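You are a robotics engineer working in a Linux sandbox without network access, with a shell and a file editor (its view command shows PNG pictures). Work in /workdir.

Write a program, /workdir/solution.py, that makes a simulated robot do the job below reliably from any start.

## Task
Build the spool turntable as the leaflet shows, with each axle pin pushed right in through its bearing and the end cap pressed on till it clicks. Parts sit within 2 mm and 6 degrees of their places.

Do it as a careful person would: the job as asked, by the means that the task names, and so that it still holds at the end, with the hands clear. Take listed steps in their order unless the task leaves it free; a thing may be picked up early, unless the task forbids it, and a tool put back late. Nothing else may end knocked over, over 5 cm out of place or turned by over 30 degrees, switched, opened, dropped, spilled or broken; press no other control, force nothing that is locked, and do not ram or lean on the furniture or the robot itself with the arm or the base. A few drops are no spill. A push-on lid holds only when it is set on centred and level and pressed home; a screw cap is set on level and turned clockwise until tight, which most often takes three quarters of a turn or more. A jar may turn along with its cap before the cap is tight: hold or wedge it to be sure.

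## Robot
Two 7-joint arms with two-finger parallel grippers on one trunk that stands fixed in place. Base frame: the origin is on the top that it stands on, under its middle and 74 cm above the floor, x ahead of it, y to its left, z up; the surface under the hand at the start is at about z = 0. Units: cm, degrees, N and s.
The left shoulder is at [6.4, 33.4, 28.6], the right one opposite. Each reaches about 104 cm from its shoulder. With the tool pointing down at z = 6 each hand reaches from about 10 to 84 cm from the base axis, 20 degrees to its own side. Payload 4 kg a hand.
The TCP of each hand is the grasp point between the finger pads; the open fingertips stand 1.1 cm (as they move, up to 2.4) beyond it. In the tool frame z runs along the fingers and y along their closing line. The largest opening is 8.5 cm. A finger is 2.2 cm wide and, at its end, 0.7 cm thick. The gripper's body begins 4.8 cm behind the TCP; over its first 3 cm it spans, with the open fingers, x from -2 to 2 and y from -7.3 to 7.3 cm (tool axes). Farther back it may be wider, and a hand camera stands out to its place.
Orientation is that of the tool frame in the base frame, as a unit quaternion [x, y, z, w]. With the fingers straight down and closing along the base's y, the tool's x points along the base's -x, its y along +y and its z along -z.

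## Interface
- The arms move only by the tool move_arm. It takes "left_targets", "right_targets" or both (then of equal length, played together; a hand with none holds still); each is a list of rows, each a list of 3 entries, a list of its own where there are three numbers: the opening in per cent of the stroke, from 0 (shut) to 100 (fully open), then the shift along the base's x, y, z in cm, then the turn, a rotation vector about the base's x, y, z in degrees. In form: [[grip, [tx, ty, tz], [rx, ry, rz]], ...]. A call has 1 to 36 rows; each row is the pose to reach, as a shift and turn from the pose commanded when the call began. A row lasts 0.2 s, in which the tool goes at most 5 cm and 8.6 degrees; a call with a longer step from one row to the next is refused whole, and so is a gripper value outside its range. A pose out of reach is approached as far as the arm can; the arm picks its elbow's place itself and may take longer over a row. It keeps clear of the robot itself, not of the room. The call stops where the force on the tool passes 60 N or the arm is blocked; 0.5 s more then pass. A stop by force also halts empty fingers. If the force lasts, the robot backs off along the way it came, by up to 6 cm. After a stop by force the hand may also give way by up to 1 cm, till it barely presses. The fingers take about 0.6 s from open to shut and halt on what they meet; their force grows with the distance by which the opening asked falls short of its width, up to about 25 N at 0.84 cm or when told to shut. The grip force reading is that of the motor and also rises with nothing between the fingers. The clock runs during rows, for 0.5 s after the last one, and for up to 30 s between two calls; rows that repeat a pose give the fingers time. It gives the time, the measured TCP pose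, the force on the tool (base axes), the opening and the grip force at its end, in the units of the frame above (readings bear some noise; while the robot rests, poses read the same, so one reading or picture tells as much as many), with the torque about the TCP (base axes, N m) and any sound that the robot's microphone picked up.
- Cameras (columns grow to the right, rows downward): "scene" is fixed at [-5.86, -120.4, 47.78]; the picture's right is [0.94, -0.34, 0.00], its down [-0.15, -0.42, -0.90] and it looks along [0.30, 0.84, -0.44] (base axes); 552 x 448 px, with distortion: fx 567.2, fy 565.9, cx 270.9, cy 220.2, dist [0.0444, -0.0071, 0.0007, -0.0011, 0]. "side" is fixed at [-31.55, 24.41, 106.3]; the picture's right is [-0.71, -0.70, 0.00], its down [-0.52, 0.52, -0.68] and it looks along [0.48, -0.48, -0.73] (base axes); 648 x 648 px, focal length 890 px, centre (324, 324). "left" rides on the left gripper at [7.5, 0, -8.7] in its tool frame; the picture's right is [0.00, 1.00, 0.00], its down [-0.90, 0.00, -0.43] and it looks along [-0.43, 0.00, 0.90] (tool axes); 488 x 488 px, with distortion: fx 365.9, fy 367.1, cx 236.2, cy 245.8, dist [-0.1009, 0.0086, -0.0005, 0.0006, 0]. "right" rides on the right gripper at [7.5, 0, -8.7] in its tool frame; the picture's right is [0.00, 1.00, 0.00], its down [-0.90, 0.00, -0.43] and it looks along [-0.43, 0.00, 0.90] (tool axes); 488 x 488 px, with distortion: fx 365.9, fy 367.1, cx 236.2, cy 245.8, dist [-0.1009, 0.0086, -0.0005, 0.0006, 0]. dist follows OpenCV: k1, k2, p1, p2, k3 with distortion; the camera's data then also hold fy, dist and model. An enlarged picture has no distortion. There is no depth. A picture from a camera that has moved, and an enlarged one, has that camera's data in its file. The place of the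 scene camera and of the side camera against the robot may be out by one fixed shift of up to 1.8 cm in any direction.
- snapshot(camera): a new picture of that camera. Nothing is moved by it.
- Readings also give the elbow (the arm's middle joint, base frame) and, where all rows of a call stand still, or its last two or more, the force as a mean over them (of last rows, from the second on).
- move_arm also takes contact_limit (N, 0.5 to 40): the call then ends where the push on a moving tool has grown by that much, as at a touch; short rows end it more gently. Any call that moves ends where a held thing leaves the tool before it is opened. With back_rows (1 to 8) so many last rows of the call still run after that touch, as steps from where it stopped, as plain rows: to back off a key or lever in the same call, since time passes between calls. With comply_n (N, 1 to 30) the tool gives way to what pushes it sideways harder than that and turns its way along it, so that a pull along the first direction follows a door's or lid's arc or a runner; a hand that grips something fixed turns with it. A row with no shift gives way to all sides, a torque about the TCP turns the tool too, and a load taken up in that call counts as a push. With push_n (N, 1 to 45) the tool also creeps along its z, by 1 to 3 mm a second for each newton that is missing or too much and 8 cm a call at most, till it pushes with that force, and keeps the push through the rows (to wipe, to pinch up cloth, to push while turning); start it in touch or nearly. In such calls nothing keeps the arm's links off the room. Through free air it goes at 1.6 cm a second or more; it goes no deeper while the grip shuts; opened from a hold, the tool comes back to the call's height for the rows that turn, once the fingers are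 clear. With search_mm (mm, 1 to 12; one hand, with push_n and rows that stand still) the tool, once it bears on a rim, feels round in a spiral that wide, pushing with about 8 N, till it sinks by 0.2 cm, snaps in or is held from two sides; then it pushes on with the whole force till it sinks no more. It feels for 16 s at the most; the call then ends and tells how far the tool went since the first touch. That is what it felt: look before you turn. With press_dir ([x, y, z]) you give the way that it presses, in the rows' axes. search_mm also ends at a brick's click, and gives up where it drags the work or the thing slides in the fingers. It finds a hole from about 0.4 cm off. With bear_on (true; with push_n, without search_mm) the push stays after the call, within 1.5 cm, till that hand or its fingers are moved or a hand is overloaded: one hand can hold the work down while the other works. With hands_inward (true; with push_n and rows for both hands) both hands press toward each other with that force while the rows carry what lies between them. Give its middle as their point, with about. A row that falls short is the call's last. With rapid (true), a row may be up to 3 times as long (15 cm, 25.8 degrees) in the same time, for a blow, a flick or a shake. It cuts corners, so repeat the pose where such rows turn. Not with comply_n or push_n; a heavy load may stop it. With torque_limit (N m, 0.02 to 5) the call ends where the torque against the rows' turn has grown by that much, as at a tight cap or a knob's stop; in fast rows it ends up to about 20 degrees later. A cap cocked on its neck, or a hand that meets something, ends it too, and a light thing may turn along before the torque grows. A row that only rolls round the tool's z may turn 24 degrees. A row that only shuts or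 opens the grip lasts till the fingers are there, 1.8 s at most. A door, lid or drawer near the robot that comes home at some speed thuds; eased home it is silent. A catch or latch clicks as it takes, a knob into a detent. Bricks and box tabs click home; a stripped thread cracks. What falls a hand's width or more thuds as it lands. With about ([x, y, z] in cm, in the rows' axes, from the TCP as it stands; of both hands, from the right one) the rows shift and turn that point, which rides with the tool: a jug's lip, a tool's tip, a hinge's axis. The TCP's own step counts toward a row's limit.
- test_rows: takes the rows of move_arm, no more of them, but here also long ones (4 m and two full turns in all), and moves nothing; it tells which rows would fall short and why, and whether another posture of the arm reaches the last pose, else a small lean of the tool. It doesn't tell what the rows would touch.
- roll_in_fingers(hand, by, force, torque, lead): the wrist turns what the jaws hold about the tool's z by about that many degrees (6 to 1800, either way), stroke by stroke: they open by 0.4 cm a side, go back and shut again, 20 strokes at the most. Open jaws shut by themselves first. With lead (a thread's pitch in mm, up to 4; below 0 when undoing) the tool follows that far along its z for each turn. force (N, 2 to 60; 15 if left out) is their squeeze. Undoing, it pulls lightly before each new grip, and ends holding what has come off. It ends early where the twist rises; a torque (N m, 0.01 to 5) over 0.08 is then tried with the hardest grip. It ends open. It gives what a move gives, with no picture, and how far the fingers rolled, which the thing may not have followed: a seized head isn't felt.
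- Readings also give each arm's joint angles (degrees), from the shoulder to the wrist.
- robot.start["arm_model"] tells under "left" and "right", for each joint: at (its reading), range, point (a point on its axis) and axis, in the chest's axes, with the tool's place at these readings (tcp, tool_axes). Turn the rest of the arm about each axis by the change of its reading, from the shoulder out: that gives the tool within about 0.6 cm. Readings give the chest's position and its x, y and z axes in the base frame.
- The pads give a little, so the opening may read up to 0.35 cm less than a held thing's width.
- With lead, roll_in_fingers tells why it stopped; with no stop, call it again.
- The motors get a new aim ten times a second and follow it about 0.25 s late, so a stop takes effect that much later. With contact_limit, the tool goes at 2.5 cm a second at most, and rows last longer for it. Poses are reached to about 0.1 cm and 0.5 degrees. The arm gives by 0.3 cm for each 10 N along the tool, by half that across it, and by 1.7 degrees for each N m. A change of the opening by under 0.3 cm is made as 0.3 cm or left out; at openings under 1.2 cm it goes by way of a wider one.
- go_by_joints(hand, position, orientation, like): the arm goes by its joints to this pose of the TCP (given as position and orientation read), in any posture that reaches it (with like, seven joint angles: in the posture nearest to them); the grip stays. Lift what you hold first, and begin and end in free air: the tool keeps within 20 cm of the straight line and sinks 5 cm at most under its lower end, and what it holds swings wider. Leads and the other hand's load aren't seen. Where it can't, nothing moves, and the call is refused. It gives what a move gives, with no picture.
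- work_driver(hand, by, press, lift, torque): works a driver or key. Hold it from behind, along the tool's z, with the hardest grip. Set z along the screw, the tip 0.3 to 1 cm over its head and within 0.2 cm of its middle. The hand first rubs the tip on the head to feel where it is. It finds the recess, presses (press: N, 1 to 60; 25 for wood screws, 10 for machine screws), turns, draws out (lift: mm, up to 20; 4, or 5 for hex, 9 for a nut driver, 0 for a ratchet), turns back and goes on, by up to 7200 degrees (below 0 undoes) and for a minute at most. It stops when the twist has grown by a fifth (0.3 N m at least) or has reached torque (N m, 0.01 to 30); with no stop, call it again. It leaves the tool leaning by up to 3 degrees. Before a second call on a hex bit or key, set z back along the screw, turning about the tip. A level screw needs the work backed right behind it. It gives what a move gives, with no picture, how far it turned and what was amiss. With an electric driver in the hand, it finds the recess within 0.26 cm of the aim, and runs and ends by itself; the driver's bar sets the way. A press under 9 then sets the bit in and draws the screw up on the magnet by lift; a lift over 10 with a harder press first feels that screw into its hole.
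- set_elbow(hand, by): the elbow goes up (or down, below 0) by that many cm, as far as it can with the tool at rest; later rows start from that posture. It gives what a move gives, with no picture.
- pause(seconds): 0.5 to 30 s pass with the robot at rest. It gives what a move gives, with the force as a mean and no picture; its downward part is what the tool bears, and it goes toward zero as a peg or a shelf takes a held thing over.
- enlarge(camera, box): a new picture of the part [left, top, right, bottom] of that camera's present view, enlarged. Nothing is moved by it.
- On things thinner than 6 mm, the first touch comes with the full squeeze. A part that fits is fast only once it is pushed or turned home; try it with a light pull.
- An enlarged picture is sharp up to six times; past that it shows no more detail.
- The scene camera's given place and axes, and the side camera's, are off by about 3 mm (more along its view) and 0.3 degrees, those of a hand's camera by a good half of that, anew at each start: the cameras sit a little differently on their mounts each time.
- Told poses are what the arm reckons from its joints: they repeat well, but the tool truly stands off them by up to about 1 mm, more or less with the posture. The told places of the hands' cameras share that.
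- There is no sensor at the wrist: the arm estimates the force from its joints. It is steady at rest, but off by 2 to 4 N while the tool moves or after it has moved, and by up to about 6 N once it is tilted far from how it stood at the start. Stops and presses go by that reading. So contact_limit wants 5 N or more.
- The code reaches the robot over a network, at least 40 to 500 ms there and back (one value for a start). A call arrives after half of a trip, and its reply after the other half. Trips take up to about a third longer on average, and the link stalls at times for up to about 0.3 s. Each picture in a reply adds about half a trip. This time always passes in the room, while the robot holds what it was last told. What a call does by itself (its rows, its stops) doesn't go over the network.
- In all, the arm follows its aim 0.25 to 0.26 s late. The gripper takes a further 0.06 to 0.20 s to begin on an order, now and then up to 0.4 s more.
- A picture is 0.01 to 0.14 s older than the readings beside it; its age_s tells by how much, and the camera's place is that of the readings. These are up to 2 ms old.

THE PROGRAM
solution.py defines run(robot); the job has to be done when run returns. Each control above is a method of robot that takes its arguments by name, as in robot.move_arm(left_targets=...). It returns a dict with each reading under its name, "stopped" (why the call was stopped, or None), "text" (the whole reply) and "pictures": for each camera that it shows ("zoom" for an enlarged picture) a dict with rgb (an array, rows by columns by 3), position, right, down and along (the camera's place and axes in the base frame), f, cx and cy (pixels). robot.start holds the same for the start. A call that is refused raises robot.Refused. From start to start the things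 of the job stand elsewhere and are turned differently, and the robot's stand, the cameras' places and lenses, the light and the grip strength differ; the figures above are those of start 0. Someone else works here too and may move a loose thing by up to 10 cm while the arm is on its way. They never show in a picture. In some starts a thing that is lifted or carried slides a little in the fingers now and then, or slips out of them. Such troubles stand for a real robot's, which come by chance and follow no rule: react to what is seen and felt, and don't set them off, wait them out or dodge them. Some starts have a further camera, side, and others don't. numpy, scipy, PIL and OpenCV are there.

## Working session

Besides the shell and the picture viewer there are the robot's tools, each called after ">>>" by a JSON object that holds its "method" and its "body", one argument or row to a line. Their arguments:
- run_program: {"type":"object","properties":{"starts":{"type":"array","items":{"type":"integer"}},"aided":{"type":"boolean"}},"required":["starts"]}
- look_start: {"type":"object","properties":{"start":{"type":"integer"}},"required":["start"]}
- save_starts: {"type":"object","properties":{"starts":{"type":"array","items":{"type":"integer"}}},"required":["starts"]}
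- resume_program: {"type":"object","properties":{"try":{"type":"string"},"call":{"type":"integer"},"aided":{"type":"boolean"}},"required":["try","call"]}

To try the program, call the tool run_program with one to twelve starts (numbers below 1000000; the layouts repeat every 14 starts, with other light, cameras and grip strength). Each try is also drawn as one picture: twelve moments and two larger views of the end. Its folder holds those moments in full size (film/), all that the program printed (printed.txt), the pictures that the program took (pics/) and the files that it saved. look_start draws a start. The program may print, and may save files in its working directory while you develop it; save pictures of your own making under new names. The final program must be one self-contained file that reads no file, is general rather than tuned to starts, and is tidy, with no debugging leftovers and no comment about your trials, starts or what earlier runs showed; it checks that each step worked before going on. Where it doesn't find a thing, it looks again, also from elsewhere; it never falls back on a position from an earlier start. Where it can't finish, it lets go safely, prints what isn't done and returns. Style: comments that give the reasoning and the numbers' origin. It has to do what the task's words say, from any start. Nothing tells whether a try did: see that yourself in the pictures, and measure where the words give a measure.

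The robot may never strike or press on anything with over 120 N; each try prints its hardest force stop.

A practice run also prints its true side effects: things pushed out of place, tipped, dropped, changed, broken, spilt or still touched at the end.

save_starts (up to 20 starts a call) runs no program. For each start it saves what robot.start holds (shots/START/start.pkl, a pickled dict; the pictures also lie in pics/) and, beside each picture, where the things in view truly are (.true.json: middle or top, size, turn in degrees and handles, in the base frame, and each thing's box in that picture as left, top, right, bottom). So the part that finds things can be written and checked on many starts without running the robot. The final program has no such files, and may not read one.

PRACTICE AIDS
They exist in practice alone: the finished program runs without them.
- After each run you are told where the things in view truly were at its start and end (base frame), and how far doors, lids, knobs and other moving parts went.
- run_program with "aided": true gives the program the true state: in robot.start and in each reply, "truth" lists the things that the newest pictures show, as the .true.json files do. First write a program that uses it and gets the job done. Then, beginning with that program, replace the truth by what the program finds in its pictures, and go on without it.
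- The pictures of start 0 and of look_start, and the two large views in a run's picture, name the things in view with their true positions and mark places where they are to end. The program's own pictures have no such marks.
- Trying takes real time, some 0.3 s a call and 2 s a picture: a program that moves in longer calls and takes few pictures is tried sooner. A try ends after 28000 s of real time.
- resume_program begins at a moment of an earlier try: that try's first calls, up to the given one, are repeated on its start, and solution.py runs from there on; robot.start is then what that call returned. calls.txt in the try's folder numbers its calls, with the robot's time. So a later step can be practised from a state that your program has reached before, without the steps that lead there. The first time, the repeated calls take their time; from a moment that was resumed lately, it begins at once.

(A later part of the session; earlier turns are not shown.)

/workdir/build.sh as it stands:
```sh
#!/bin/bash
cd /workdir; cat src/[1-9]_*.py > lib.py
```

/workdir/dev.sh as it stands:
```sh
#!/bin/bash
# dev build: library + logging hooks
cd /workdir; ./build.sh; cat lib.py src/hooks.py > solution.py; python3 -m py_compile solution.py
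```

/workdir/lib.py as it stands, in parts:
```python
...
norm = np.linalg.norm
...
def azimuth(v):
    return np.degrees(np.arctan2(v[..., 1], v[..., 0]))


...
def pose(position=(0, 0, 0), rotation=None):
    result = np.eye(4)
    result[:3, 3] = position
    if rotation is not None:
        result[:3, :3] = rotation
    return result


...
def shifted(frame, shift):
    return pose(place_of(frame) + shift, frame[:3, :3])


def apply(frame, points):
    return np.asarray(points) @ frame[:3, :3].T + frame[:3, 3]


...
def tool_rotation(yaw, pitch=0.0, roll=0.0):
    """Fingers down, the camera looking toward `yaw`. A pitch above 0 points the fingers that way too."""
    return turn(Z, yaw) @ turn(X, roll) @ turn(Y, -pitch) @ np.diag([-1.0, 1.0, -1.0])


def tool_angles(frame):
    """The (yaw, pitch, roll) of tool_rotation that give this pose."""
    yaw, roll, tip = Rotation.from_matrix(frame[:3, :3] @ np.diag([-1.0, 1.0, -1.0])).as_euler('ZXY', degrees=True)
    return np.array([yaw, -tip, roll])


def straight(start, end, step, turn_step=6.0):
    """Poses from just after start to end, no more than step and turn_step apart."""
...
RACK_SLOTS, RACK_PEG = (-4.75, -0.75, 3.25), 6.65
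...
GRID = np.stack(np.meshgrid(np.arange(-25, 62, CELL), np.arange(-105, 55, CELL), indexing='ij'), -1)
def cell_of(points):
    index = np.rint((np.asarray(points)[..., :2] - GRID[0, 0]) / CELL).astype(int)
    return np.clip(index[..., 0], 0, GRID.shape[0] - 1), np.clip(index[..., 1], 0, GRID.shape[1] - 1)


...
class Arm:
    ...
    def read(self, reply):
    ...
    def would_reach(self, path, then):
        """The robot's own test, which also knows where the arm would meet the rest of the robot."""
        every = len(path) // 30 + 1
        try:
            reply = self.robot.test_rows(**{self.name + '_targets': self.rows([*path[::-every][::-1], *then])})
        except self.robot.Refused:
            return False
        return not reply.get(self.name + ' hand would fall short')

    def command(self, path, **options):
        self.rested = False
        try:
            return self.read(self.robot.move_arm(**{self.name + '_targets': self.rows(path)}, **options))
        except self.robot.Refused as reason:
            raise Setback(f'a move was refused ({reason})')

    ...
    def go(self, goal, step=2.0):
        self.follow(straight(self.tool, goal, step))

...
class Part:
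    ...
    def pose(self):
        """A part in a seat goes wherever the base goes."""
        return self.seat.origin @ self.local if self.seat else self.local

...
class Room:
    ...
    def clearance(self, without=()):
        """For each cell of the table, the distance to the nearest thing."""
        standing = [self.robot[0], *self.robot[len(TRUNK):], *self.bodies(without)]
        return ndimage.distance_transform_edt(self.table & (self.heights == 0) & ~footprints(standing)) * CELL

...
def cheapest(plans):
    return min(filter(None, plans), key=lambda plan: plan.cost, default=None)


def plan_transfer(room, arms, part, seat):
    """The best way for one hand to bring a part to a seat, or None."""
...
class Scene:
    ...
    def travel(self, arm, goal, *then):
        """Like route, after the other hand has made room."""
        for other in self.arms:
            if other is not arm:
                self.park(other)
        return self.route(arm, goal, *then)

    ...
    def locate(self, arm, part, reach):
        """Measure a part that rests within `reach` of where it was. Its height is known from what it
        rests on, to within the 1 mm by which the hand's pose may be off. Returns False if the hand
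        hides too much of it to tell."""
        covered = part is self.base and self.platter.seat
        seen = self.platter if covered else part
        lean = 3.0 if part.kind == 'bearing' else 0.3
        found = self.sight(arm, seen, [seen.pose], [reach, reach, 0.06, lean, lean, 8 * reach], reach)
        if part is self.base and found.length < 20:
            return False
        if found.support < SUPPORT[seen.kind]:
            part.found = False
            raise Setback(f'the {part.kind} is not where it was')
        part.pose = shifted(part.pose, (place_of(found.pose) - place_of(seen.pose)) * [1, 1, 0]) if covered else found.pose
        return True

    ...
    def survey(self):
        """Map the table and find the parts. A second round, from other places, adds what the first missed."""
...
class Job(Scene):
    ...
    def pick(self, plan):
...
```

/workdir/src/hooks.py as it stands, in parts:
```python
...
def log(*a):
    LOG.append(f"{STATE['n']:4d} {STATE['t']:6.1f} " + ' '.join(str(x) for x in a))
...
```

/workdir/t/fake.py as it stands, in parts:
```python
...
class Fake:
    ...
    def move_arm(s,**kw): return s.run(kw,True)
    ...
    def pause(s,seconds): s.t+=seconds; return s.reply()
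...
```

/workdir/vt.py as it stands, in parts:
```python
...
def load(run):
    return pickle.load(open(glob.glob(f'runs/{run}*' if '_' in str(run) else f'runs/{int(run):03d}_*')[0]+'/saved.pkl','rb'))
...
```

```bash
cd /workdir; cat > /tmp/a1.py <<'EOF'
import pickle, numpy as np
np.set_printoptions(precision=1, suppress=True)
for run, n in (('023_start8',117),('025_start8',199),('026_start21',115),('026_start25',167)):
    rec = pickle.load(open(f'/workdir/runs/{run}/rec.pkl','rb'))['rec']
    before = [r for r in rec if r['n'] < n][-1]
    print(run, 'held', before['kind'], before['tool'][:3,3])
    for r in [before] + [r for r in rec if r['n'] > n][:3]:
        names = {'bearing':'ball bearing','pin':'axle pin'}
        print('  n', r['n'], [(t['centre'], round(t['tilt'])) for t in r['truth'] if t['name'] in (names.get(before['kind']), 'turntable base')])
EOF
python3 /tmp/a1.py; ./lg 026_start25 160 175 | cut -c1-170
```

```text
023_start8 held bearing [28.9 -3.8  5. ]
  n 115 [([24.9, -21.4, 3.0], 0), ([28.9, 0.2, 1.5], 90), ([29.0, -3.8, 3.5], 90), ([28.9, -18.4, 1.6], 90), ([29.0, 3.6, 1.6], 0)]
  n 123 [([24.9, -21.4, 3.0], 0), ([28.9, 0.2, 1.5], 90), ([23.1, -16.8, 1.5], 90), ([28.9, -18.4, 1.6], 90), ([29.0, 3.6, 1.6], 0)]
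  n 127 [([24.9, -21.4, 3.0], 0), ([28.9, 0.2, 1.5], 90), ([23.1, -16.8, 1.5], 90), ([28.9, -18.4, 1.6], 90), ([29.0, 3.6, 1.6], 0)]
  n 132 [([24.9, -21.4, 3.0], 0), ([28.9, 0.2, 1.5], 90), ([23.1, -16.8, 1.5], 90), ([28.9, -18.4, 1.6], 90), ([29.0, 3.6, 1.6], 0)]
025_start8 held base [ 32.2 -15.9   3.5]
  n 193 [([24.7, -21.6, 3.0], 0)]
  n 206 [([24.7, -21.6, 3.0], 0)]
  n 207 [([24.7, -21.6, 3.0], 0)]
  n 208 [([24.7, -21.6, 3.0], 0)]
026_start21 held bearing [28.9 -8.8  5. ]
  n 113 [([27.8, -32.8, 3.0], 0), ([24.0, -29.5, 1.6], 90), ([28.9, -8.8, 3.5], 90), ([28.9, -12.8, 1.5], 90), ([29.0, -1.4, 1.6], 0)]
  n 122 [([27.8, -32.8, 3.0], 0), ([24.1, -29.5, 1.6], 90), ([-109.2, -124.0, -72.9], 90), ([28.9, -12.8, 1.5], 90), ([29.0, -1.4, 1.6], 0)]
  n 123 [([27.8, -32.8, 3.0], 0), ([24.1, -29.5, 1.6], 90), ([-111.9, -130.1, -72.9], 90), ([28.9, -12.8, 1.5], 90), ([29.0, -1.4, 1.6], 0)]
  n 124 [([27.8, -32.8, 3.0], 0), ([24.1, -29.5, 1.6], 90), ([-118.5, -144.8, -72.9], 90), ([28.9, -12.8, 1.5], 90), ([29.0, -1.4, 1.6], 0)]
026_start25 held pin [ 21.2 -12.4   2.7]
  n 163 [([21.6, -29.6, 3.0], 0), ([12.2, -13.6, 0.7], 90), ([22.1, -17.9, 0.7], 90), ([22.5, -11.4, 0.7], 90)]
  n 176 [([21.6, -29.6, 3.0], 0), ([12.2, -13.6, 0.7], 90), ([22.1, -17.9, 0.7], 90), ([23.2, -11.4, 0.7], 90)]
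  n 177 [([21.6, -29.6, 3.0], 0), ([12.2, -13.6, 0.7], 90), ([22.1, -17.9, 0.7], 90), ([23.2, -11.4, 0.7], 90)]
  n 178 [([21.6, -29.6, 3.0], 0), ([12.2, -13.6, 0.7], 90), ([22.1, -17.9, 0.7], 90), ([23.2, -11.4, 0.7], 90)]
160 244 mv l 2 [21.29 -12.46 5.6] [-140 0 0] F [.1 -1.9 1.] w 2.75 q [85 42 22 99 -21 43 -93] 
161 246 mv l 6 feel [21.28 -12.42 2.65] [-140 0 0] F [0. -1.4 .9] w 2.75 q [84 45 20 100 -22 40 -92] 
163 247 see#44 locate l pin s=.98 L=10 d=[.02 0 .01] a=.0 z=.76 err [-.01 -.03 .06] T [22.5, -11.4, .7] y-140 t90
164 249 mv l 2 [21.25 -12.41 2.66] [-140 0 0] F [-.2 -1.3 1.1] w 1.59 q [84 45 20 100 -22 40 -92] 
165 250 mv l 1 [21.26 -12.5 3.24] [-140 0 0] F [.5 -1.2 .3] w 1.59 q [85 45 21 99 -22 40 -93] 
167 255 mv l 3 [21.28 -12.44 5.25] [-140 0 0] F [.4 -.7 .1] w .0 q [85 42 22 99 -21 43 -93] stopped in row 3 (left hand): the held thing left the tool; the commanded pose
167 255 !! pick the left arm stopped: stopped in row 3 (left hand): the held thing left the tool; the commanded pose is now the measured one
167 255 RECOVER 
169 258 mv l 2 [21.28 -12.44 5.24] [-140 0 0] F [.5 -.7 0.] w 1.19 q [85 42 22 99 -21 43 -93] 
170 260 mv l 5 [21.29 -12.45 8.33] [-140 0 0] F [-.2 -1.1 -.1] w 1.19 q [86 39 23 98 -19 47 -95] 
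171 261 SEARCH pin
173 264 mv l 8 [26.12 -7.73 18.3] [-135 0 0] F [.3 -.9 -.8] w 1.19 q [82 28 28 97 -15 59 -95] 
174 266 mv l 2 [26.11 -7.73 18.28] [-135 0 0] F [.3 -.9 -.8] w 8.53 q [82 28 28 97 -15 59 -95] 
```

```bash
cd /workdir; cat > /tmp/a2.py <<'EOF'
import pickle, numpy as np, re
run='026_start21'
rec = pickle.load(open(f'/workdir/runs/{run}/rec.pkl','rb'))['rec']
T={}
for l in open(f'/workdir/runs/{run}/log.txt'):
    p=l.split(); T[int(p[0])]=float(p[1])
for r in rec:
    if r['n']>115:
        print(r['n'], T.get(r['n']), [(t['centre'], t['yaw'], t['tilt']) for t in r['truth'] if t['name']=='ball bearing' and t['centre'][2]<0])
EOF
python3 /tmp/a2.py; cat src/dev0.py | head -40; ls exp
```

```text
122 165.6 [([-109.2, -124.0, -72.9], -114.0, 90)]
123 165.6 [([-111.9, -130.1, -72.9], -114.0, 90)]
124 165.6 [([-118.5, -144.8, -72.9], 66.0, 90)]
125 165.6 [([-120.5, -149.4, -72.9], -114.0, 90)]
126 165.6 [([-125.6, -160.7, -72.9], -114.0, 90)]
131 178.8 [([-143.5, -201.1, -72.9], -114.0, 90)]
132 178.8 [([-143.5, -201.1, -72.9], -114.0, 90)]
133 178.8 [([-143.5, -201.1, -72.9], -114.0, 90)]
134 178.8 [([-143.5, -201.1, -72.9], -114.0, 90)]
139 191.5 [([-143.5, -201.1, -72.9], -114.0, 90)]
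import numpy as np, cv2, pickle, time
from scipy.spatial.transform import Rotation as Rot
np.set_printoptions(precision=3,suppress=True,linewidth=160)
def Rz(a): return Rot.from_euler('z',a,degrees=True).as_matrix()
def Ry(a): return Rot.from_euler('y',a,degrees=True).as_matrix()
def Rx(a): return Rot.from_euler('x',a,degrees=True).as_matrix()
DOWN=np.diag([-1.,1,-1])
def tool(yaw,pitch=0,roll=0):
    """yaw 0: the camera looks toward +x. pitch>0: the fingers point forward (the way the camera looks)."""
    return Rz(yaw)@Rx(roll)@Ry(-pitch)@DOWN
CAM_P=np.array([7.5,0,-8.7]); CAM_A=np.array([-0.43,0,0.903])
class Dev:
    def __init__(s,robot):
        s.robot=robot; s.r=robot.start; s.cmd={}
        for h in('left','right'): s.sync(h)
        s.grip={h:min(100,s.r[h+'_width']/8.5*100) for h in('left','right')}
        s.n=0; s.saved=[]
    def pose(s,h): return np.array(s.r[h+'_position']),Rot.from_quat(s.r[h+'_orientation']).as_matrix()
    def sync(s,h): s.cmd[h]=s.pose(h)
    def rows(s,h,pts,grip=None,step=4,turn=8,hold=0):
        p0,R0=s.cmd[h]; g=s.grip[h] if grip is None else grip
        rows=[];pa,Ra=p0,R0
        for p,R in pts:
            p=np.array(p,float); rv=Rot.from_matrix(R@Ra.T).as_rotvec()
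            n=int(max(np.linalg.norm(p-pa)/step,np.degrees(np.linalg.norm(rv))/turn))+1
            for i in range(1,n+1):
                Ri=Rot.from_rotvec(rv*i/n).as_matrix()@Ra
                rows.append([g,(pa+(p-pa)*i/n-p0).tolist(),Rot.from_matrix(Ri@R0.T).as_rotvec(degrees=True).tolist()])
            pa,Ra=p,R
        return rows+[rows[-1]]*hold
    def extra(s,r):
        keys=('t:','left_','right_','chest','right joints allow','left joints allow')
        return ' | '.join(l for l in r['text'].split('\n') if not l.startswith(keys))
    def show(s,h,tag=''):
        r=s.r;p,R=s.pose(h);pc,Rc=s.cmd[h]
        print(f"[{s.n}] {tag} t={r['t']} {h[0]} p={p} F={r[h+'_contact_force']} w={r[h+'_width']} g={r[h+'_finger_force']} {r['stopped'] or ''} {s.extra(r)}")
    def go(s,h,p,R=None,grip=None,step=4,turn=8,hold=0,tag='',**kw):
        if R is None: R=s.cmd[h][1]
        rows=s.rows(h,[(p,R)],grip,step,turn,hold)
        if grip is not None: s.grip[h]=grip
e1.py
e10.py
e11.py
e12.py
e13.py
e2.py
e3.py
e4.py
e5.py
e6.py
e7.py
e8.py
e9.py
```

```bash
cd /workdir; cat > exp/e14.py <<'EOF'

def run(robot):
    np.set_printoptions(precision=1, suppress=True, linewidth=200)
    job = Job(robot)
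    job.survey()
    def bearings(reply): return np.array([t['centre'] + [t['tilt']] for t in reply['truth'] if t['name'] == 'ball bearing'])
    for part, (height, step) in zip(job.bearings[:3], ((7.4, 3.0), (1.2, 1.0), (3.0, 2.0))):
      try:
        plan = cheapest(plan_transfer(job.room, job.arms, part, seat) for seat in job.steps[0])
        job.pick(plan); arm = plan.arm
        clear = job.room.clearance()
        near = norm(GRID - np.array([32, -40]), axis=2) < 22
        place = GRID[np.unravel_index((clear * near).argmax(), clear.shape)]
        rot = tool_rotation(tool_angles(arm.tool)[0])
        top = pose([*place, 10], rot)
        if not job.travel(arm, top):
            for yaw in range(0, 360, 45):
                top = pose([*place, 10], tool_rotation(yaw))
                if job.travel(arm, top): break
        way = top[:3, 1] * np.sign(-top[1, 1] + 1e-6)
        start = pose([*(place - 4 * step * way[:2]), height + 2.6], top[:3, :3])
        arm.go(start)
        path = [shifted(start, k * step * way) for k in range(1, 9)]
        rows = arm.rows(path)
        for r in rows[2:]: r[0] = 60.0
        reply = arm.read(robot.move_arm(**{arm.name + '_targets': rows})); arm.load = None; arm.grip = 60.0; part.found = False
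        b = bearings(reply); i = norm(b[:, :2] - place, axis=1).argmin()
        print('drop', height, step, 'at', place, 'way', way, 'clear', clear[cell_of(place)].round(1), reply['stopped'])
        track = [(reply['t'], b[i])]
        arm.go(shifted(arm.tool, 6 * Z), 3)
        for dt in (0.5, 0.5, 1, 1, 2, 3):
            reply = robot.pause(seconds=dt); b = bearings(reply)
            track.append((reply['t'], b[norm(b[:, :3] - track[-1][1][:3], axis=1).argmin()] if len(b) != 4 else b[i]))
        print('  ', ' '.join(f'{t - track[0][0]:.1f}:{p}' for t, p in track))
      except Exception as e: print('err', repr(e))
EOF
./build.sh; cat lib.py exp/e14.py > solution.py; python3 -c "import ast;ast.parse(open('solution.py').read())"
```

```text
(no output)
```

>>> {"method": "run_program", "body": {
  "starts": [1,3],
  "aided": true
}}

```text
start 1: the program ran to its end; ended at 250 s after 116 calls; force stops 0; side effects: tt roller0 is still touched; picture: runs/027_start1/film.png
truly, at the start (base frame, cm): turntable base middle [28.0, -30.8, 3.0], turned 118.0 degrees; ball bearing middle [28.9, -9.8, 1.5], turned 0.0 degrees; axle pin middle [17.6, -18.2, 0.7], turned 146.0 degrees; ball bearing middle [28.9, -13.8, 1.5], turned 0.0 degrees; axle pin middle [1.5, -21.8, 0.7], turned 151.0 degrees; ball bearing middle [28.9, -17.8, 1.5], turned 0.0 degrees; axle pin middle [6.9, -13.7, 0.7], turned -153.0 degrees; ball bearing middle [29.0, -6.4, 1.6], turned -90.0 degrees; platter middle [28.9, -49.6, 1.1], turned -12.0 degrees; end cap middle [16.5, -56.6, 0.8], turned 154.0 degrees; leaflet middle [49.5, -36.9, 13.3], turned -90.0 degrees; leaflet middle [48.9, 32.0, 13.3], turned -90.0 degrees
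truly, at the end (base frame, cm): turntable base middle [26.7, -31.5, 3.0], turned 162.0 degrees; ball bearing middle [21.4, -29.9, 4.1], turned -139.0 degrees; axle pin middle [17.6, -18.2, 0.7], turned 146.0 degrees; ball bearing middle [18.0, -29.8, 0.4], turned -14.0 degrees; axle pin middle [1.5, -21.8, 0.7], turned 151.0 degrees; ball bearing middle [18.4, -36.8, 0.4], turned -57.0 degrees; axle pin middle [6.9, -13.7, 0.7], turned -153.0 degrees; ball bearing middle [29.0, -6.4, 1.6], turned -90.0 degrees; platter middle [28.9, -49.6, 1.1], turned -12.0 degrees; end cap middle [16.5, -56.6, 0.8], turned 154.0 degrees; leaflet middle [49.5, -36.9, 13.3], turned -90.0 degrees
drop 7.4 3.0 at [ 11.5 -46.8] way [-0.7 -0.7 -0. ] clear 9.8 None
err Setback('the left arm fell short')
err Setback('the left arm fell short')
err Setback('the left arm fell short')

start 3: the program ran to its end; ended at 252 s after 109 calls; force stops 0; side effects: tt roller0 is still touched; picture: runs/027_start3/film.png
truly, at the start (base frame, cm): turntable base middle [22.1, -37.1, 3.0], turned -15.0 degrees; ball bearing middle [28.9, -9.8, 1.5], turned 0.0 degrees; axle pin middle [22.6, -26.7, 0.7], turned -170.0 degrees; ball bearing middle [28.9, -13.8, 1.5], turned 0.0 degrees; axle pin middle [16.1, -21.9, 0.7], turned -173.0 degrees; ball bearing middle [28.9, -17.8, 1.5], turned 0.0 degrees; axle pin middle [7.8, -14.3, 0.7], turned -137.0 degrees; ball bearing middle [29.0, -6.4, 1.6], turned -90.0 degrees; platter middle [27.2, -57.4, 1.1], turned -48.0 degrees; leaflet middle [51.0, -32.1, 13.3], turned -88.0 degrees; clogged hot end middle [20.9, 14.9, 1.5], turned -90.0 degrees; leaflet middle [48.9, 32.0, 13.3], turned -90.0 degrees
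truly, at the end (base frame, cm): turntable base middle [22.1, -37.1, 3.0], turned -15.0 degrees; ball bearing middle [21.7, -33.2, 3.7], turned -168.0 degrees; axle pin middle [22.6, -26.7, 0.7], turned -170.0 degrees; ball bearing middle [21.6, -31.3, 1.5], turned -72.0 degrees; axle pin middle [16.1, -21.9, 0.7], turned -173.0 degrees; ball bearing middle [24.0, -38.5, 0.8], turned 160.0 degrees; axle pin middle [7.8, -14.3, 0.7], turned -137.0 degrees; ball bearing middle [29.0, -6.4, 1.6], turned -90.0 degrees; platter middle [27.2, -57.4, 1.1], turned -48.0 degrees; end cap middle [6.8, -41.4, 0.8], turned -143.0 degrees; leaflet middle [51.0, -32.1, 13.3], turned -88.0 degrees
err Setback('the left arm fell short')
err Setback('the left arm fell short')
err Setback('the left arm fell short')
```

```bash
cd /workdir; python3 - <<'EOF'
s=open('exp/e14.py').read()
s=s.replace("near = norm(GRID - np.array([32, -40]), axis=2) < 22","near = (abs(norm(GRID - arm.shoulder[:2], axis=2) - 47) < 8) & (GRID[..., 0] < 34) & (GRID[..., 0] > 12) & (GRID[..., 1] < 10)")
s=s.replace("way = top[:3, 1] * np.sign(-top[1, 1] + 1e-6)","way = top[:3, 1] * (1 if clear[cell_of(place + 10 * top[:2, 1])] > clear[cell_of(place - 10 * top[:2, 1])] else -1)")
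s=s.replace("arm.go(start)","arm.command(straight(arm.tool, start, 2.0))").replace("arm.go(shifted(arm.tool, 6 * Z), 3)","arm.command(straight(arm.tool, shifted(arm.tool, 6 * Z), 3))")
s=s.replace("range(1, 9)","range(1, 8)").replace("((7.4, 3.0), (1.2, 1.0), (3.0, 2.0))","((1.2, 1.0), (3.0, 2.0), (7.4, 3.0))")
open('exp/e14.py','w').write(s)
EOF
cat lib.py exp/e14.py > solution.py
```

```text
(no output)
```

>>> {"method": "run_program", "body": {
  "starts": [1],
  "aided": true
}}

```text
start 1: the program ran to its end; ended at 207 s after 140 calls; force stops 0; side effects: none; picture: runs/028_start1/film.png
truly, at the start (base frame, cm): turntable base middle [28.0, -30.8, 3.0], turned 118.0 degrees; ball bearing middle [28.9, -9.8, 1.5], turned 0.0 degrees; axle pin middle [17.6, -18.2, 0.7], turned 146.0 degrees; ball bearing middle [28.9, -13.8, 1.5], turned 0.0 degrees; axle pin middle [1.5, -21.8, 0.7], turned 151.0 degrees; ball bearing middle [28.9, -17.8, 1.5], turned 0.0 degrees; axle pin middle [6.9, -13.7, 0.7], turned -153.0 degrees; ball bearing middle [29.0, -6.4, 1.6], turned -90.0 degrees; platter middle [28.9, -49.6, 1.1], turned -12.0 degrees; end cap middle [16.5, -56.6, 0.8], turned 154.0 degrees; leaflet middle [49.5, -36.9, 13.3], turned -90.0 degrees; leaflet middle [48.9, 32.0, 13.3], turned -90.0 degrees
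truly, at the end (base frame, cm): turntable base middle [28.0, -30.8, 3.0], turned 118.0 degrees; ball bearing middle [18.3, -7.1, 0.4], turned 40.0 degrees; axle pin middle [17.6, -18.2, 0.7], turned 146.0 degrees; ball bearing middle [15.8, -9.5, 0.4], turned 75.0 degrees; axle pin middle [1.5, -21.8, 0.7], turned 151.0 degrees; ball bearing middle [11.0, -4.8, 1.1], turned -180.0 degrees; axle pin middle [6.9, -13.7, 0.7], turned -153.0 degrees; ball bearing middle [29.0, -6.4, 1.6], turned -90.0 degrees; platter middle [28.9, -49.6, 1.1], turned -12.0 degrees; end cap middle [16.5, -56.6, 0.8], turned 154.0 degrees; clogged hot end middle [20.9, 14.9, 1.5], turned -90.0 degrees; clamp nut middle [25.3, 30.6, 7.0], turned -90.0 degrees; new hot end middle [20.9, 32.0, 4.4], turned -90.0 degrees; fan shroud middle [22.8, 32.0, 5.0], turned -90.0 degrees
drop 1.2 1.0 at [16.2 -4.8] way [-1. -0.  0.] clear 11.1 None
   0.0:[15.9 -4.8  1.1 91. ] 2.3:[16.  -4.8  1.1 90. ] 3.4:[16.  -4.8  1.1 90. ] 5.0:[16.  -4.8  1.1 90. ] 6.6:[16.  -4.8  1.1 90. ] 9.2:[16.  -4.8  1.1 90. ] 12.8:[16.  -4.8  1.1 90. ]
drop 3.0 2.0 at [16.2 -4.8] way [-1. -0.  0.] clear 11.1 None
   0.0:[11.9 -4.8  1.1 90. ] 2.2:[11.  -4.8  1.1 90. ] 3.4:[11.  -4.8  1.1 90. ] 4.9:[11.  -4.8  1.1 90. ] 6.5:[11.  -4.8  1.1 90. ] 9.1:[11.  -4.8  1.1 90. ] 12.7:[11.  -4.8  1.1 90. ]
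drop 7.4 3.0 at [16.2 -4.8] way [-1. -0.  0.] clear 11.1 None
   0.0:[ 18.3  -7.1   0.4 180. ] 2.3:[ 18.3  -7.1   0.4 180. ] 3.4:[ 18.3  -7.1   0.4 180. ] 5.0:[ 18.3  -7.1   0.4 180. ] 6.6:[ 18.3  -7.1   0.4 180. ] 9.2:[ 18.3  -7.1   0.4 180. ] 12.8:[ 18.3  -7.1   0.4 180. ]
```

```bash
cd /workdir; ./dev.sh; for d in runs/023_start1 runs/024_start0 runs/025_start{13,6,8,9} runs/026*; do echo $(basename $d): $(grep '!! ' $d/log.txt | sed -E 's/^ *[0-9]+ +([0-9]+)\.[0-9] !! /\1 /; s/: stopped in row [0-9]+ \(\w+ hand\)//; s/; the commanded.*//; s/the //g; s/is not where it was/moved/' | tr '\n' ';'); done
```

```text
023_start1: 237 place pin stuck 0.4 cm short of its place;352 place base moved;396 inspect base moved;435 inspect pin is not in its place;471 pick right arm stopped: held thing left tool;
024_start0: 220 pick pin moved;
025_start13: 271 place pin missed its hole;289 place pin missed its hole;536 place pin missed its hole;553 place pin missed its hole;
025_start6: 241 inspect base moved;
025_start8: 255 place pin missed its hole;262 place left arm stopped: held thing left tool;312 place pin missed its hole;
025_start9: 265 pick pin moved;515 place pin has swivelled in fingers;695 pick cap in fingers is unclear;704 place cap in fingers is unclear;708 place cap in fingers is unclear;
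026_start15: 535 pick cap moved;
026_start16: 121 pick bearing moved;
026_start18: 506 place cap stuck 0.7 cm short of its place;
026_start19: 281 pick pin moved;
026_start21: 157 place left arm stopped: held thing left tool;
026_start24:
026_start25: 255 pick left arm stopped: held thing left tool;476 pick pin moved;
026_start26: 647 place cap stuck 0.8 cm short of its place;
```

```bash
cd /workdir; ./lg 026_start16 | grep -v " mv " | sed -n '1,200p' | cut -c1-125 | awk 'NR<=24 || /!!|SEARCH|PICK/' | head -40; ./py rv.py "026_start16:$(grep -B3 '!! ' runs/026_start16/log.txt | grep -o 'see#[0-9]*' | tail -1 | cut -c5-)" 1 500
```

```text
0 0 SURVEY 
10 15 wide#0 l
14 21 wide#1 l
19 32 wide#2 l
21 33 wide#3 r
25 39 wide#4 r
29 45 wide#5 r
33 50 wide#6 r
38 59 wide#7 r
42 63 wide#8 r
46 68 wide#9 r
46 68 IDENTIFY base [25.75 -22.75]
50 74 see#10 identify r base s=.83 L=74 d=[-.02 .29 -.01] a=2.1 z=-.01 err [.02 .03 -.01] T [25.7, -22.5, 3.0] y112 t0
50 74 IDENTIFY pin [.64 -17.49]
54 80 see#11 identify r pin s=.99 L=10 d=[-.14 -.24 .05] a=8.3 z=.75 err [.05 .11 .05] T [1.0, -17.5, .7] y-141 t90
54 80 IDENTIFY pin [11.43 -15.64]
55 80 see#12 identify r pin s=.99 L=11 d=[-.16 -.31 -.04] a=5.5 z=.66 err [.04 -.04 -.03] T [11.8, -15.6, .7] y-155 t90
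55 80 IDENTIFY pin [17.17 -.21]
59 86 see#13 identify r pin s=.94 L=11 d=[-.28 .09 .06] a=14.9 z=.76 err [.06 0. .06] T [17.4, -.4, .7] y165 t90
59 86 IDENTIFY platter [15.25 -52.75]
64 95 see#14 identify r platter s=.83 L=57 d=[.02 -.06 -.02] a=.9 z=-.02 err [.06 -.01 -.02] T [15.2, -52.8, 1.1] y-169 t0
64 95 IDENTIFY cap [12.73 -26.77]
68 101 see#15 identify r cap s=.98 L=8 d=[.15 .05 -.03] a=1.1 z=.72 err [.08 .07 -.08] T [12.8, -26.8, .8] y-71 t0
68 101 -> mounts [(3, [-.23, -.09, .29], .29), (7, [.13, -.02, -.07], .17)]
68 101 PICK bearing left -> bearing 1 in its fork cost .0 at [29.15 -13.51 1.5] [92. 0 0.]
76 121 !! pick the bearing is not where it was
79 126 SEARCH bearing
```

```bash
cd /workdir; ./lg 026_start16 68 140 | grep -v " mv " | cut -c1-135 | head -34; ./py rv.py "026_start16:16,17,18,19,20,21" 3 380
```

```text
68 101 see#15 identify r cap s=.98 L=8 d=[.15 .05 -.03] a=1.1 z=.72 err [.08 .07 -.08] T [12.8, -26.8, .8] y-71 t0
68 101 -> mounts [(3, [-.23, -.09, .29], .29), (7, [.13, -.02, -.07], .17)]
68 101 PICK bearing left -> bearing 1 in its fork cost .0 at [29.15 -13.51 1.5] [92. 0 0.]
76 121 see#16 locate l bearing s=.07 L=16 d=[.03 -.03 0.] a=7.0 z=1.50 err [.28 -.74 0.] T [28.9, -12.8, 1.5] y0 t90
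76 121 !! pick the bearing is not where it was
76 121 RECOVER 
79 126 SEARCH bearing
82 129 wide#17 l
83 129 see#18 triangulate l bearing s=.00 L=9 d=[-.08 .36 -1.71] a=10.4 z=-.98 err [3.05 -8. -2.48] T [28.9, -12.8, 1.5] y0 t90
84 129 see#19 triangulate l bearing s=.19 L=19 d=[-.09 -1.85 2.92] a=34.4 z=4.42 err [.16 -2.57 2.92] T [28.9, -12.8, 1.5] y0 t90
85 129 see#20 triangulate l bearing s=.95 L=1 d=[.31 -.03 -.06] a=6.8 z=1.42 err [.57 -.88 -.08] T [28.9, -12.8, 1.5] y0 t90
89 137 see#21 triangulate l bearing s=.11 L=4 d=[.03 .55 -1.38] a=4.5 z=.03 err [.6 -.33 -1.47] T [28.9, -12.8, 1.5] y0 t90
94 146 see#22 triangulate l bearing s=.00 L=0 d=[0. 0. 0.] a=.0 z=1.42 err [.57 -.88 -.08] T [28.9, -12.8, 1.5] y0 t90
98 150 wide#23 l
99 150 see#24 triangulate l bearing s=.10 L=7 d=[-.67 -.39 -.12] a=10.8 z=.98 err [2.74 -7.53 -.52] T [28.9, -12.8, 1.5] y0 t90
100 150 see#25 triangulate l bearing s=.07 L=14 d=[-.33 -.23 .07] a=46.3 z=.59 err [-.86 -15.92 -.91] T [28.9, -12.8, 1.5] y0 t90
101 150 see#26 triangulate l bearing s=.10 L=13 d=[-.27 .07 -.48] a=2.5 z=.62 err [-7.36 -15.9 -.88] T [28.9, -12.8, 1.5] y0 t90
102 150 see#27 triangulate l bearing s=.00 L=0 d=[0. 0. 0.] a=.0 z=1.50 err [.25 -.71 0.] T [28.9, -12.8, 1.5] y0 t90
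103 150 see#28 triangulate l bearing s=.23 L=8 d=[.06 .31 -.13] a=12.3 z=1.32 err [.15 -.45 -.18] T [28.9, -12.8, 1.5] y0 t90
108 165 wide#29 l
109 165 see#30 triangulate l bearing s=.10 L=10 d=[-.64 .09 .04] a=12.3 z=1.14 err [2.59 -7.82 -.36] T [28.9, -12.8, 1.5] y0 t90
110 165 see#31 triangulate l bearing s=.00 L=9 d=[-.37 -.19 -.72] a=23.7 z=.55 err [-.92 -15.59 -.95] T [28.9, -12.8, 1.5] y0 t90
111 165 see#32 triangulate l bearing s=.00 L=8 d=[.19 .32 -.47] a=1.9 z=.81 err [-2.79 -15.39 -.69] T [28.9, -12.8, 1.5] y0 t90
112 165 see#33 triangulate l bearing s=.23 L=10 d=[.17 .25 -.09] a=32.1 z=1.41 err [.43 -.46 -.09] T [28.9, -12.8, 1.5] y0 t90
113 165 see#34 triangulate l bearing s=.42 L=8 d=[.1 .38 -.16] a=14.5 z=1.29 err [.39 -.17 -.21] T [28.9, -12.8, 1.5] y0 t90
117 173 wide#35 l
118 173 see#36 triangulate l bearing s=.09 L=10 d=[-.7 .03 .2] a=9.3 z=1.30 err [2.53 -7.61 -.2] T [28.9, -12.8, 1.5] y0 t90
119 173 see#37 triangulate l bearing s=.03 L=11 d=[-.29 .02 -.22] a=9.5 z=1.15 err [-.69 -15.06 -.35] T [28.9, -12.8, 1.5] y0 t90
123 181 wide#38 l
124 181 see#39 triangulate l bearing s=.11 L=13 d=[-.02 -.06 -.16] a=21.5 z=.94 err [3.5 -7.96 -.56] T [28.9, -12.8, 1.5] y0 t90
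125 181 see#40 triangulate l bearing s=.08 L=12 d=[-.28 -.01 -.07] a=14.2 z=1.03 err [-.23 -15.71 -.47] T [28.9, -12.8, 1.5] y0 t90
126 181 see#41 triangulate l bearing s=.18 L=13 d=[-.39 .06 .39] a=31.0 z=1.49 err [-13.56 -32.62 -.01] T [28.9, -12.8, 1.5] y0 t90
131 194 wide#42 l
132 194 see#43 triangulate l bearing s=.00 L=6 d=[-.52 .13 -.39] a=3.0 z=.71 err [2.83 -7.19 -.79] T [28.9, -12.8, 1.5] y0 t90
```

View /workdir/pics/m.png

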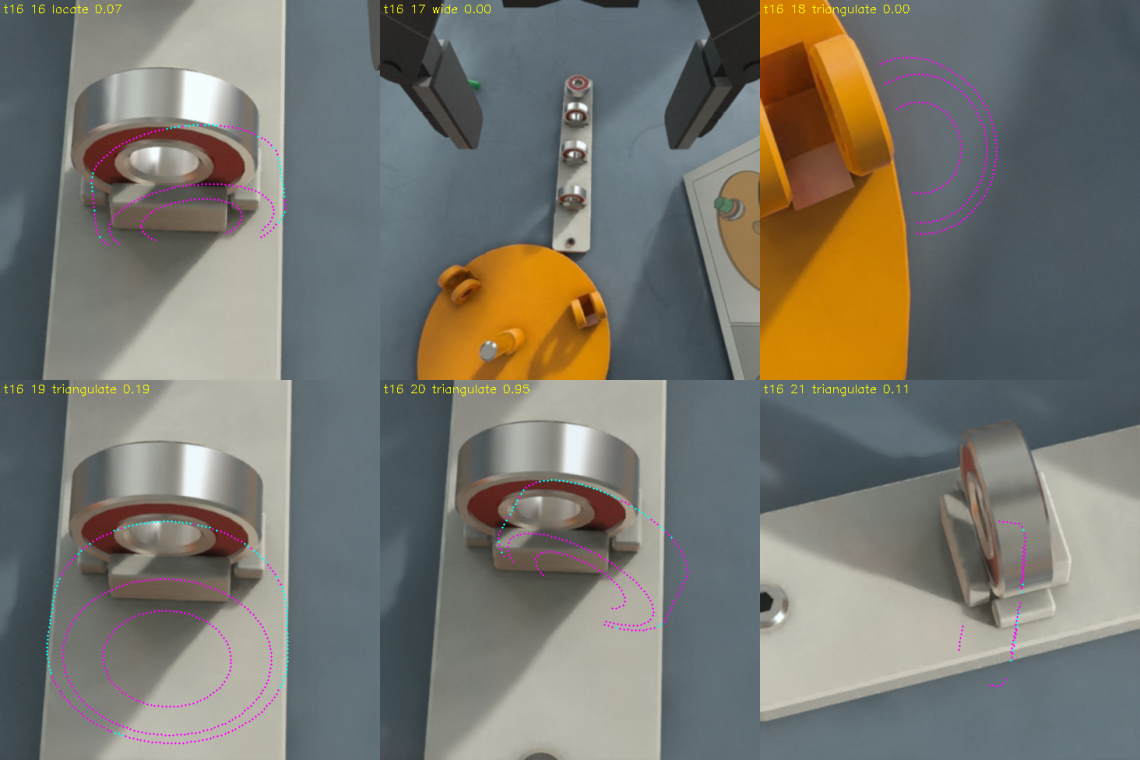

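```bash
cd /workdir; cat rv.py | head -30; cat > t/t27.py <<'EOF'
import pickle, glob, sys, numpy as np
from lib import *
np.set_printoptions(precision=2, suppress=True, linewidth=200)
for d in sorted(glob.glob('runs/02[1-6]*')):
    try: rec = pickle.load(open(d + '/rec.pkl', 'rb'))['rec']
    except Exception: continue
    r = next((r for r in rec if r.get('rack') is not None), None)
    if r is None: continue
    bs = {}
    for q in rec[:16]:
        for t in q['truth']:
            if t['name'] == 'ball bearing' and t['tilt'] < 10: bs = t
    if not bs: continue
    print(d[5:], (apply(r['rack'], [RACK_PEG, 0, 1.6]) - bs['centre'])[:2], round(float(azimuth(r['rack'][:3, 0])), 1), end=' | ')
print(cv2.imdecode(rec[0]['data']['rgb'], 1).shape, rec[0]['data']['f'])
EOF
./py t/t27.py
```

```text
# dev: view recorded pictures: rv.py RUN "[ids]" cols size   or   rv.py "RUN:ids RUN:ids" cols size
import sys
from vt import *
def loadrec(run):
    d=pickle.load(open(glob.glob(f'runs/{run}*')[0]+'/rec.pkl','rb')); return d
def P_of(r):
    d=dict(r['data']); d['rgb']=cv2.imdecode(d['rgb'],1); return Picture(d,r['tool'],r['width'],r['mount'])
def others_of(r):
    o=[(s,f) for k,f in r.get('parts',[]) for s in SHAPES[k] if s.faces is not None]
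    return o+([(s,r['rack']) for s in RACK] if r.get('rack') is not None else [])
def show(r,shape,fr,text):
    P=P_of(r); im=(255*(P.rgb/255)**0.75)[:,:,::-1].astype('u1').copy()
    if shape:
        for solid,pts,n in visible_outlines(P,shape,fr,P.hand+others_of(r)):
            c=P.colour(solid.colour) if solid.colour else None; px=P.project(pts)
            m,cl=nearest_edges(P,px,n,4,solid,c); ok=(abs(m)<max(1.5,.025*P.scale(place_of(fr))))&(cl>.25)
            for (u,v),g in zip(px,ok): cv2.circle(im,(int(round(u)),int(round(v))),1,(255,255,0) if g else (255,0,255),-1)
    im=im[::-1,::-1].copy(); cv2.putText(im,text,(4,16),0,.5,(0,255,255),1); return im
if __name__=='__main__':
    a=sys.argv[1:]; ims=[]
    jobs=[(x.split(':')[0],eval('['+x.split(':')[1]+']')) for x in a.pop(0).split()] if ':' in a[0] else [(a.pop(0),eval(a.pop(0)))]
    for run,ids in jobs:
        R=loadrec(run)['rec']
        for i in ids:
            r=R[i]; ims.append(show(r,SHAPES[r['kind']] if r['kind'] and len(a)<3 else None,r.get('result'),f"{run[-3:]} {i} {r['who']} {r.get('support',0):.2f}"))
    sheet(ims,int(a[0]),int(a[1]))
021_start4 [0.   0.18] 90.0 | 023_start1 [ 0.12 -0.2 ] 90.0 | 023_start8 [0.   0.05] 90.0 | 024_start0 [0.   0.05] 90.0 | 024_start5 [0.   0.17] 90.0 | 024_start6 [ 0.   -0.07] 90.0 | 024_start8 [0.   0.05] 90.0 | 025_start13 [-0.17 -0.08] 90.9 | 025_start3 [0.12 0.05] 90.0 | 025_start5 [0.   0.17] 90.0 | 025_start6 [0.   0.05] 90.0 | 025_start8 [0.   0.05] 90.0 | 025_start9 [ 0.  -0.2] 90.0 | 026_start15 [ 0.12 -0.07] 90.0 | 026_start16 [-0.15 -0.71] 91.5 | 026_start18 [0.   0.05] 90.0 | 026_start19 [0.   0.17] 90.0 | 026_start21 [ 0.   -0.07] 90.0 | 026_start24 [ 0.12 -0.07] 90.0 | 026_start25 [ 0.12 -0.07] 90.0 | 026_start26 [-0.12  0.05] 90.0 | (488, 488, 3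) 330.1
```

```bash
cd /workdir; cat runs/02[3-6]*/log.txt | grep 'see#' | awk '{s=substr($7,3)+0; L=substr($8,3)+0; if (s>0.45) {k=$4" "$6; n[k]++; if(!(k in m)||L<m[k])m[k]=L; if (L<=4) c[k]++}} END{for(k in n) print k, "n="n[k], "minL="m[k], "short="c[k]+0}' | sort; cat runs/02[3-6]*/log.txt | grep 'see#' | awk '{s=substr($7,3)+0; L=substr($8,3)+0; if (s>0.45 && L<=4 && $4=="triangulate") print}' | sed -E 's/  +/ /g' | cut -c1-150 | head -20; cat vt.py | head -30
```

```text
base_gave_way base n=43 minL=9 short=0
identify base n=29 minL=47 short=0
identify cap n=20 minL=7 short=0
identify pin n=62 minL=7 short=0
identify platter n=20 minL=56 short=0
inspect bearing n=129 minL=5 short=0
inspect cap n=24 minL=7 short=0
inspect pin n=110 minL=3 short=8
inspect platter n=12 minL=56 short=0
locate base n=640 minL=2 short=2
locate bearing n=136 minL=8 short=0
locate cap n=31 minL=8 short=0
locate pin n=176 minL=6 short=0
locate platter n=110 minL=45 short=0
measure_load bearing n=200 minL=12 short=0
measure_load cap n=54 minL=5 short=0
measure_load pin n=240 minL=7 short=0
measure_load platter n=39 minL=51 short=0
sits_in bearing n=5 minL=8 short=0
sits_in cap n=2 minL=8 short=0
sits_in pin n=6 minL=4 short=1
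sits_in platter n=1 minL=57 short=0
triangulate bearing n=4 minL=1 short=4
triangulate cap n=2 minL=8 short=0
triangulate pin n=100 minL=5 short=0
 85 129.4 see#20 triangulate l bearing s=0.95 L=1 d=[ 0.31 -0.03 -0.06] a=6.8 z=1.42 err [ 0.57 -0.88 -0.08] T [28.9, -12.8, 1.5] y0 t90 0.4s
 148 213.4 see#52 triangulate l bearing s=0.83 L=1 d=[0.05 0.12 0.08] a=1.2 z=1.18 err [-3.46 39.54 -0.42] T [29.0, -1.4, 1.6] y-90 t0 0.4s
 133 178.8 see#35 triangulate l bearing s=0.70 L=2 d=[ 0.86 -0.23 -0.93] a=28.7 z=0.35 err [ 9.12 -1.87 -1.25] T [24.1, -29.5, 1.6] y45 t90 0.4s
 139 191.5 see#37 triangulate l bearing s=0.83 L=3 d=[-0.05 0.1 -0.02] a=4.7 z=0.33 err [ 9.07 -1.77 -1.27] T [24.1, -29.5, 1.6] y45 t90 0.1s
# dev: helpers for offline vision tests
import pickle,glob,importlib
from lib import *
import lib
np.set_printoptions(precision=3,suppress=True,linewidth=170)
def load(run):
    return pickle.load(open(glob.glob(f'runs/{run}*' if '_' in str(run) else f'runs/{int(run):03d}_*')[0]+'/saved.pkl','rb'))
def tool_of(r,h): return pose(r[h+'_position'],Rotation.from_quat(r[h+'_orientation']).as_matrix())
def pic(s,err=np.zeros(3)):
    tag,h,p,r,t=s
    return Picture(p,tool_of(r,h),r[h+'_width'],CAMERA_PLACE+err)
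NAMES={'base':'turntable base','bearing':'ball bearing','pin':'axle pin','platter':'platter','cap':'end cap'}
def true_pose(t,kind):
    c=np.array(t['centre'],float)
    if kind=='base': return pose([c[0],c[1],0],turn(Z,t['yaw']+30))
    if kind=='platter': return pose(c-1.1*Z)
    if kind=='cap': return pose(c)
    if kind=='bearing': return pose(c) if t['tilt']<45 or t['tilt']>135 else pose(c,turn(Z,t['yaw']+90)@turn(Y,90))
    if kind=='pin':
        R=turn(Z,t['yaw']+180)@turn(Y,90)@turn(Z,90); return pose(c-0.25*R[:,2],R)
def trues(s,kind,T=None):
    return [true_pose(t,kind) for t in (T or s[4] or s[3].get('truth')) if t['name']==NAMES[kind]]
def draw(P,items,others=(),k=2,text=''):
    im=cv2.resize((255*(P.rgb/255)**0.8)[:,:,::-1].astype('u1'),None,fx=k,fy=k,interpolation=cv2.INTER_CUBIC)
    for shape,fr in items:
        for solid,pts,n in visible_outlines(P,shape,fr,P.hand+list(others)):
            for u,v in P.project(pts): cv2.circle(im,(int(round((u+.5)*k-.5)),int(round((v+.5)*k-.5))),1 if k>1 else 0,(255,255,0),-1)
    im=im[::-1,::-1].copy(); cv2.putText(im,text,(4,16),0,.5,(0,255,255),1); return im
def sheet(ims,cols,size,f='pics/m.png'):
    ims=[cv2.resize(i,(size,size),interpolation=cv2.INTER_AREA) for i in ims]
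```

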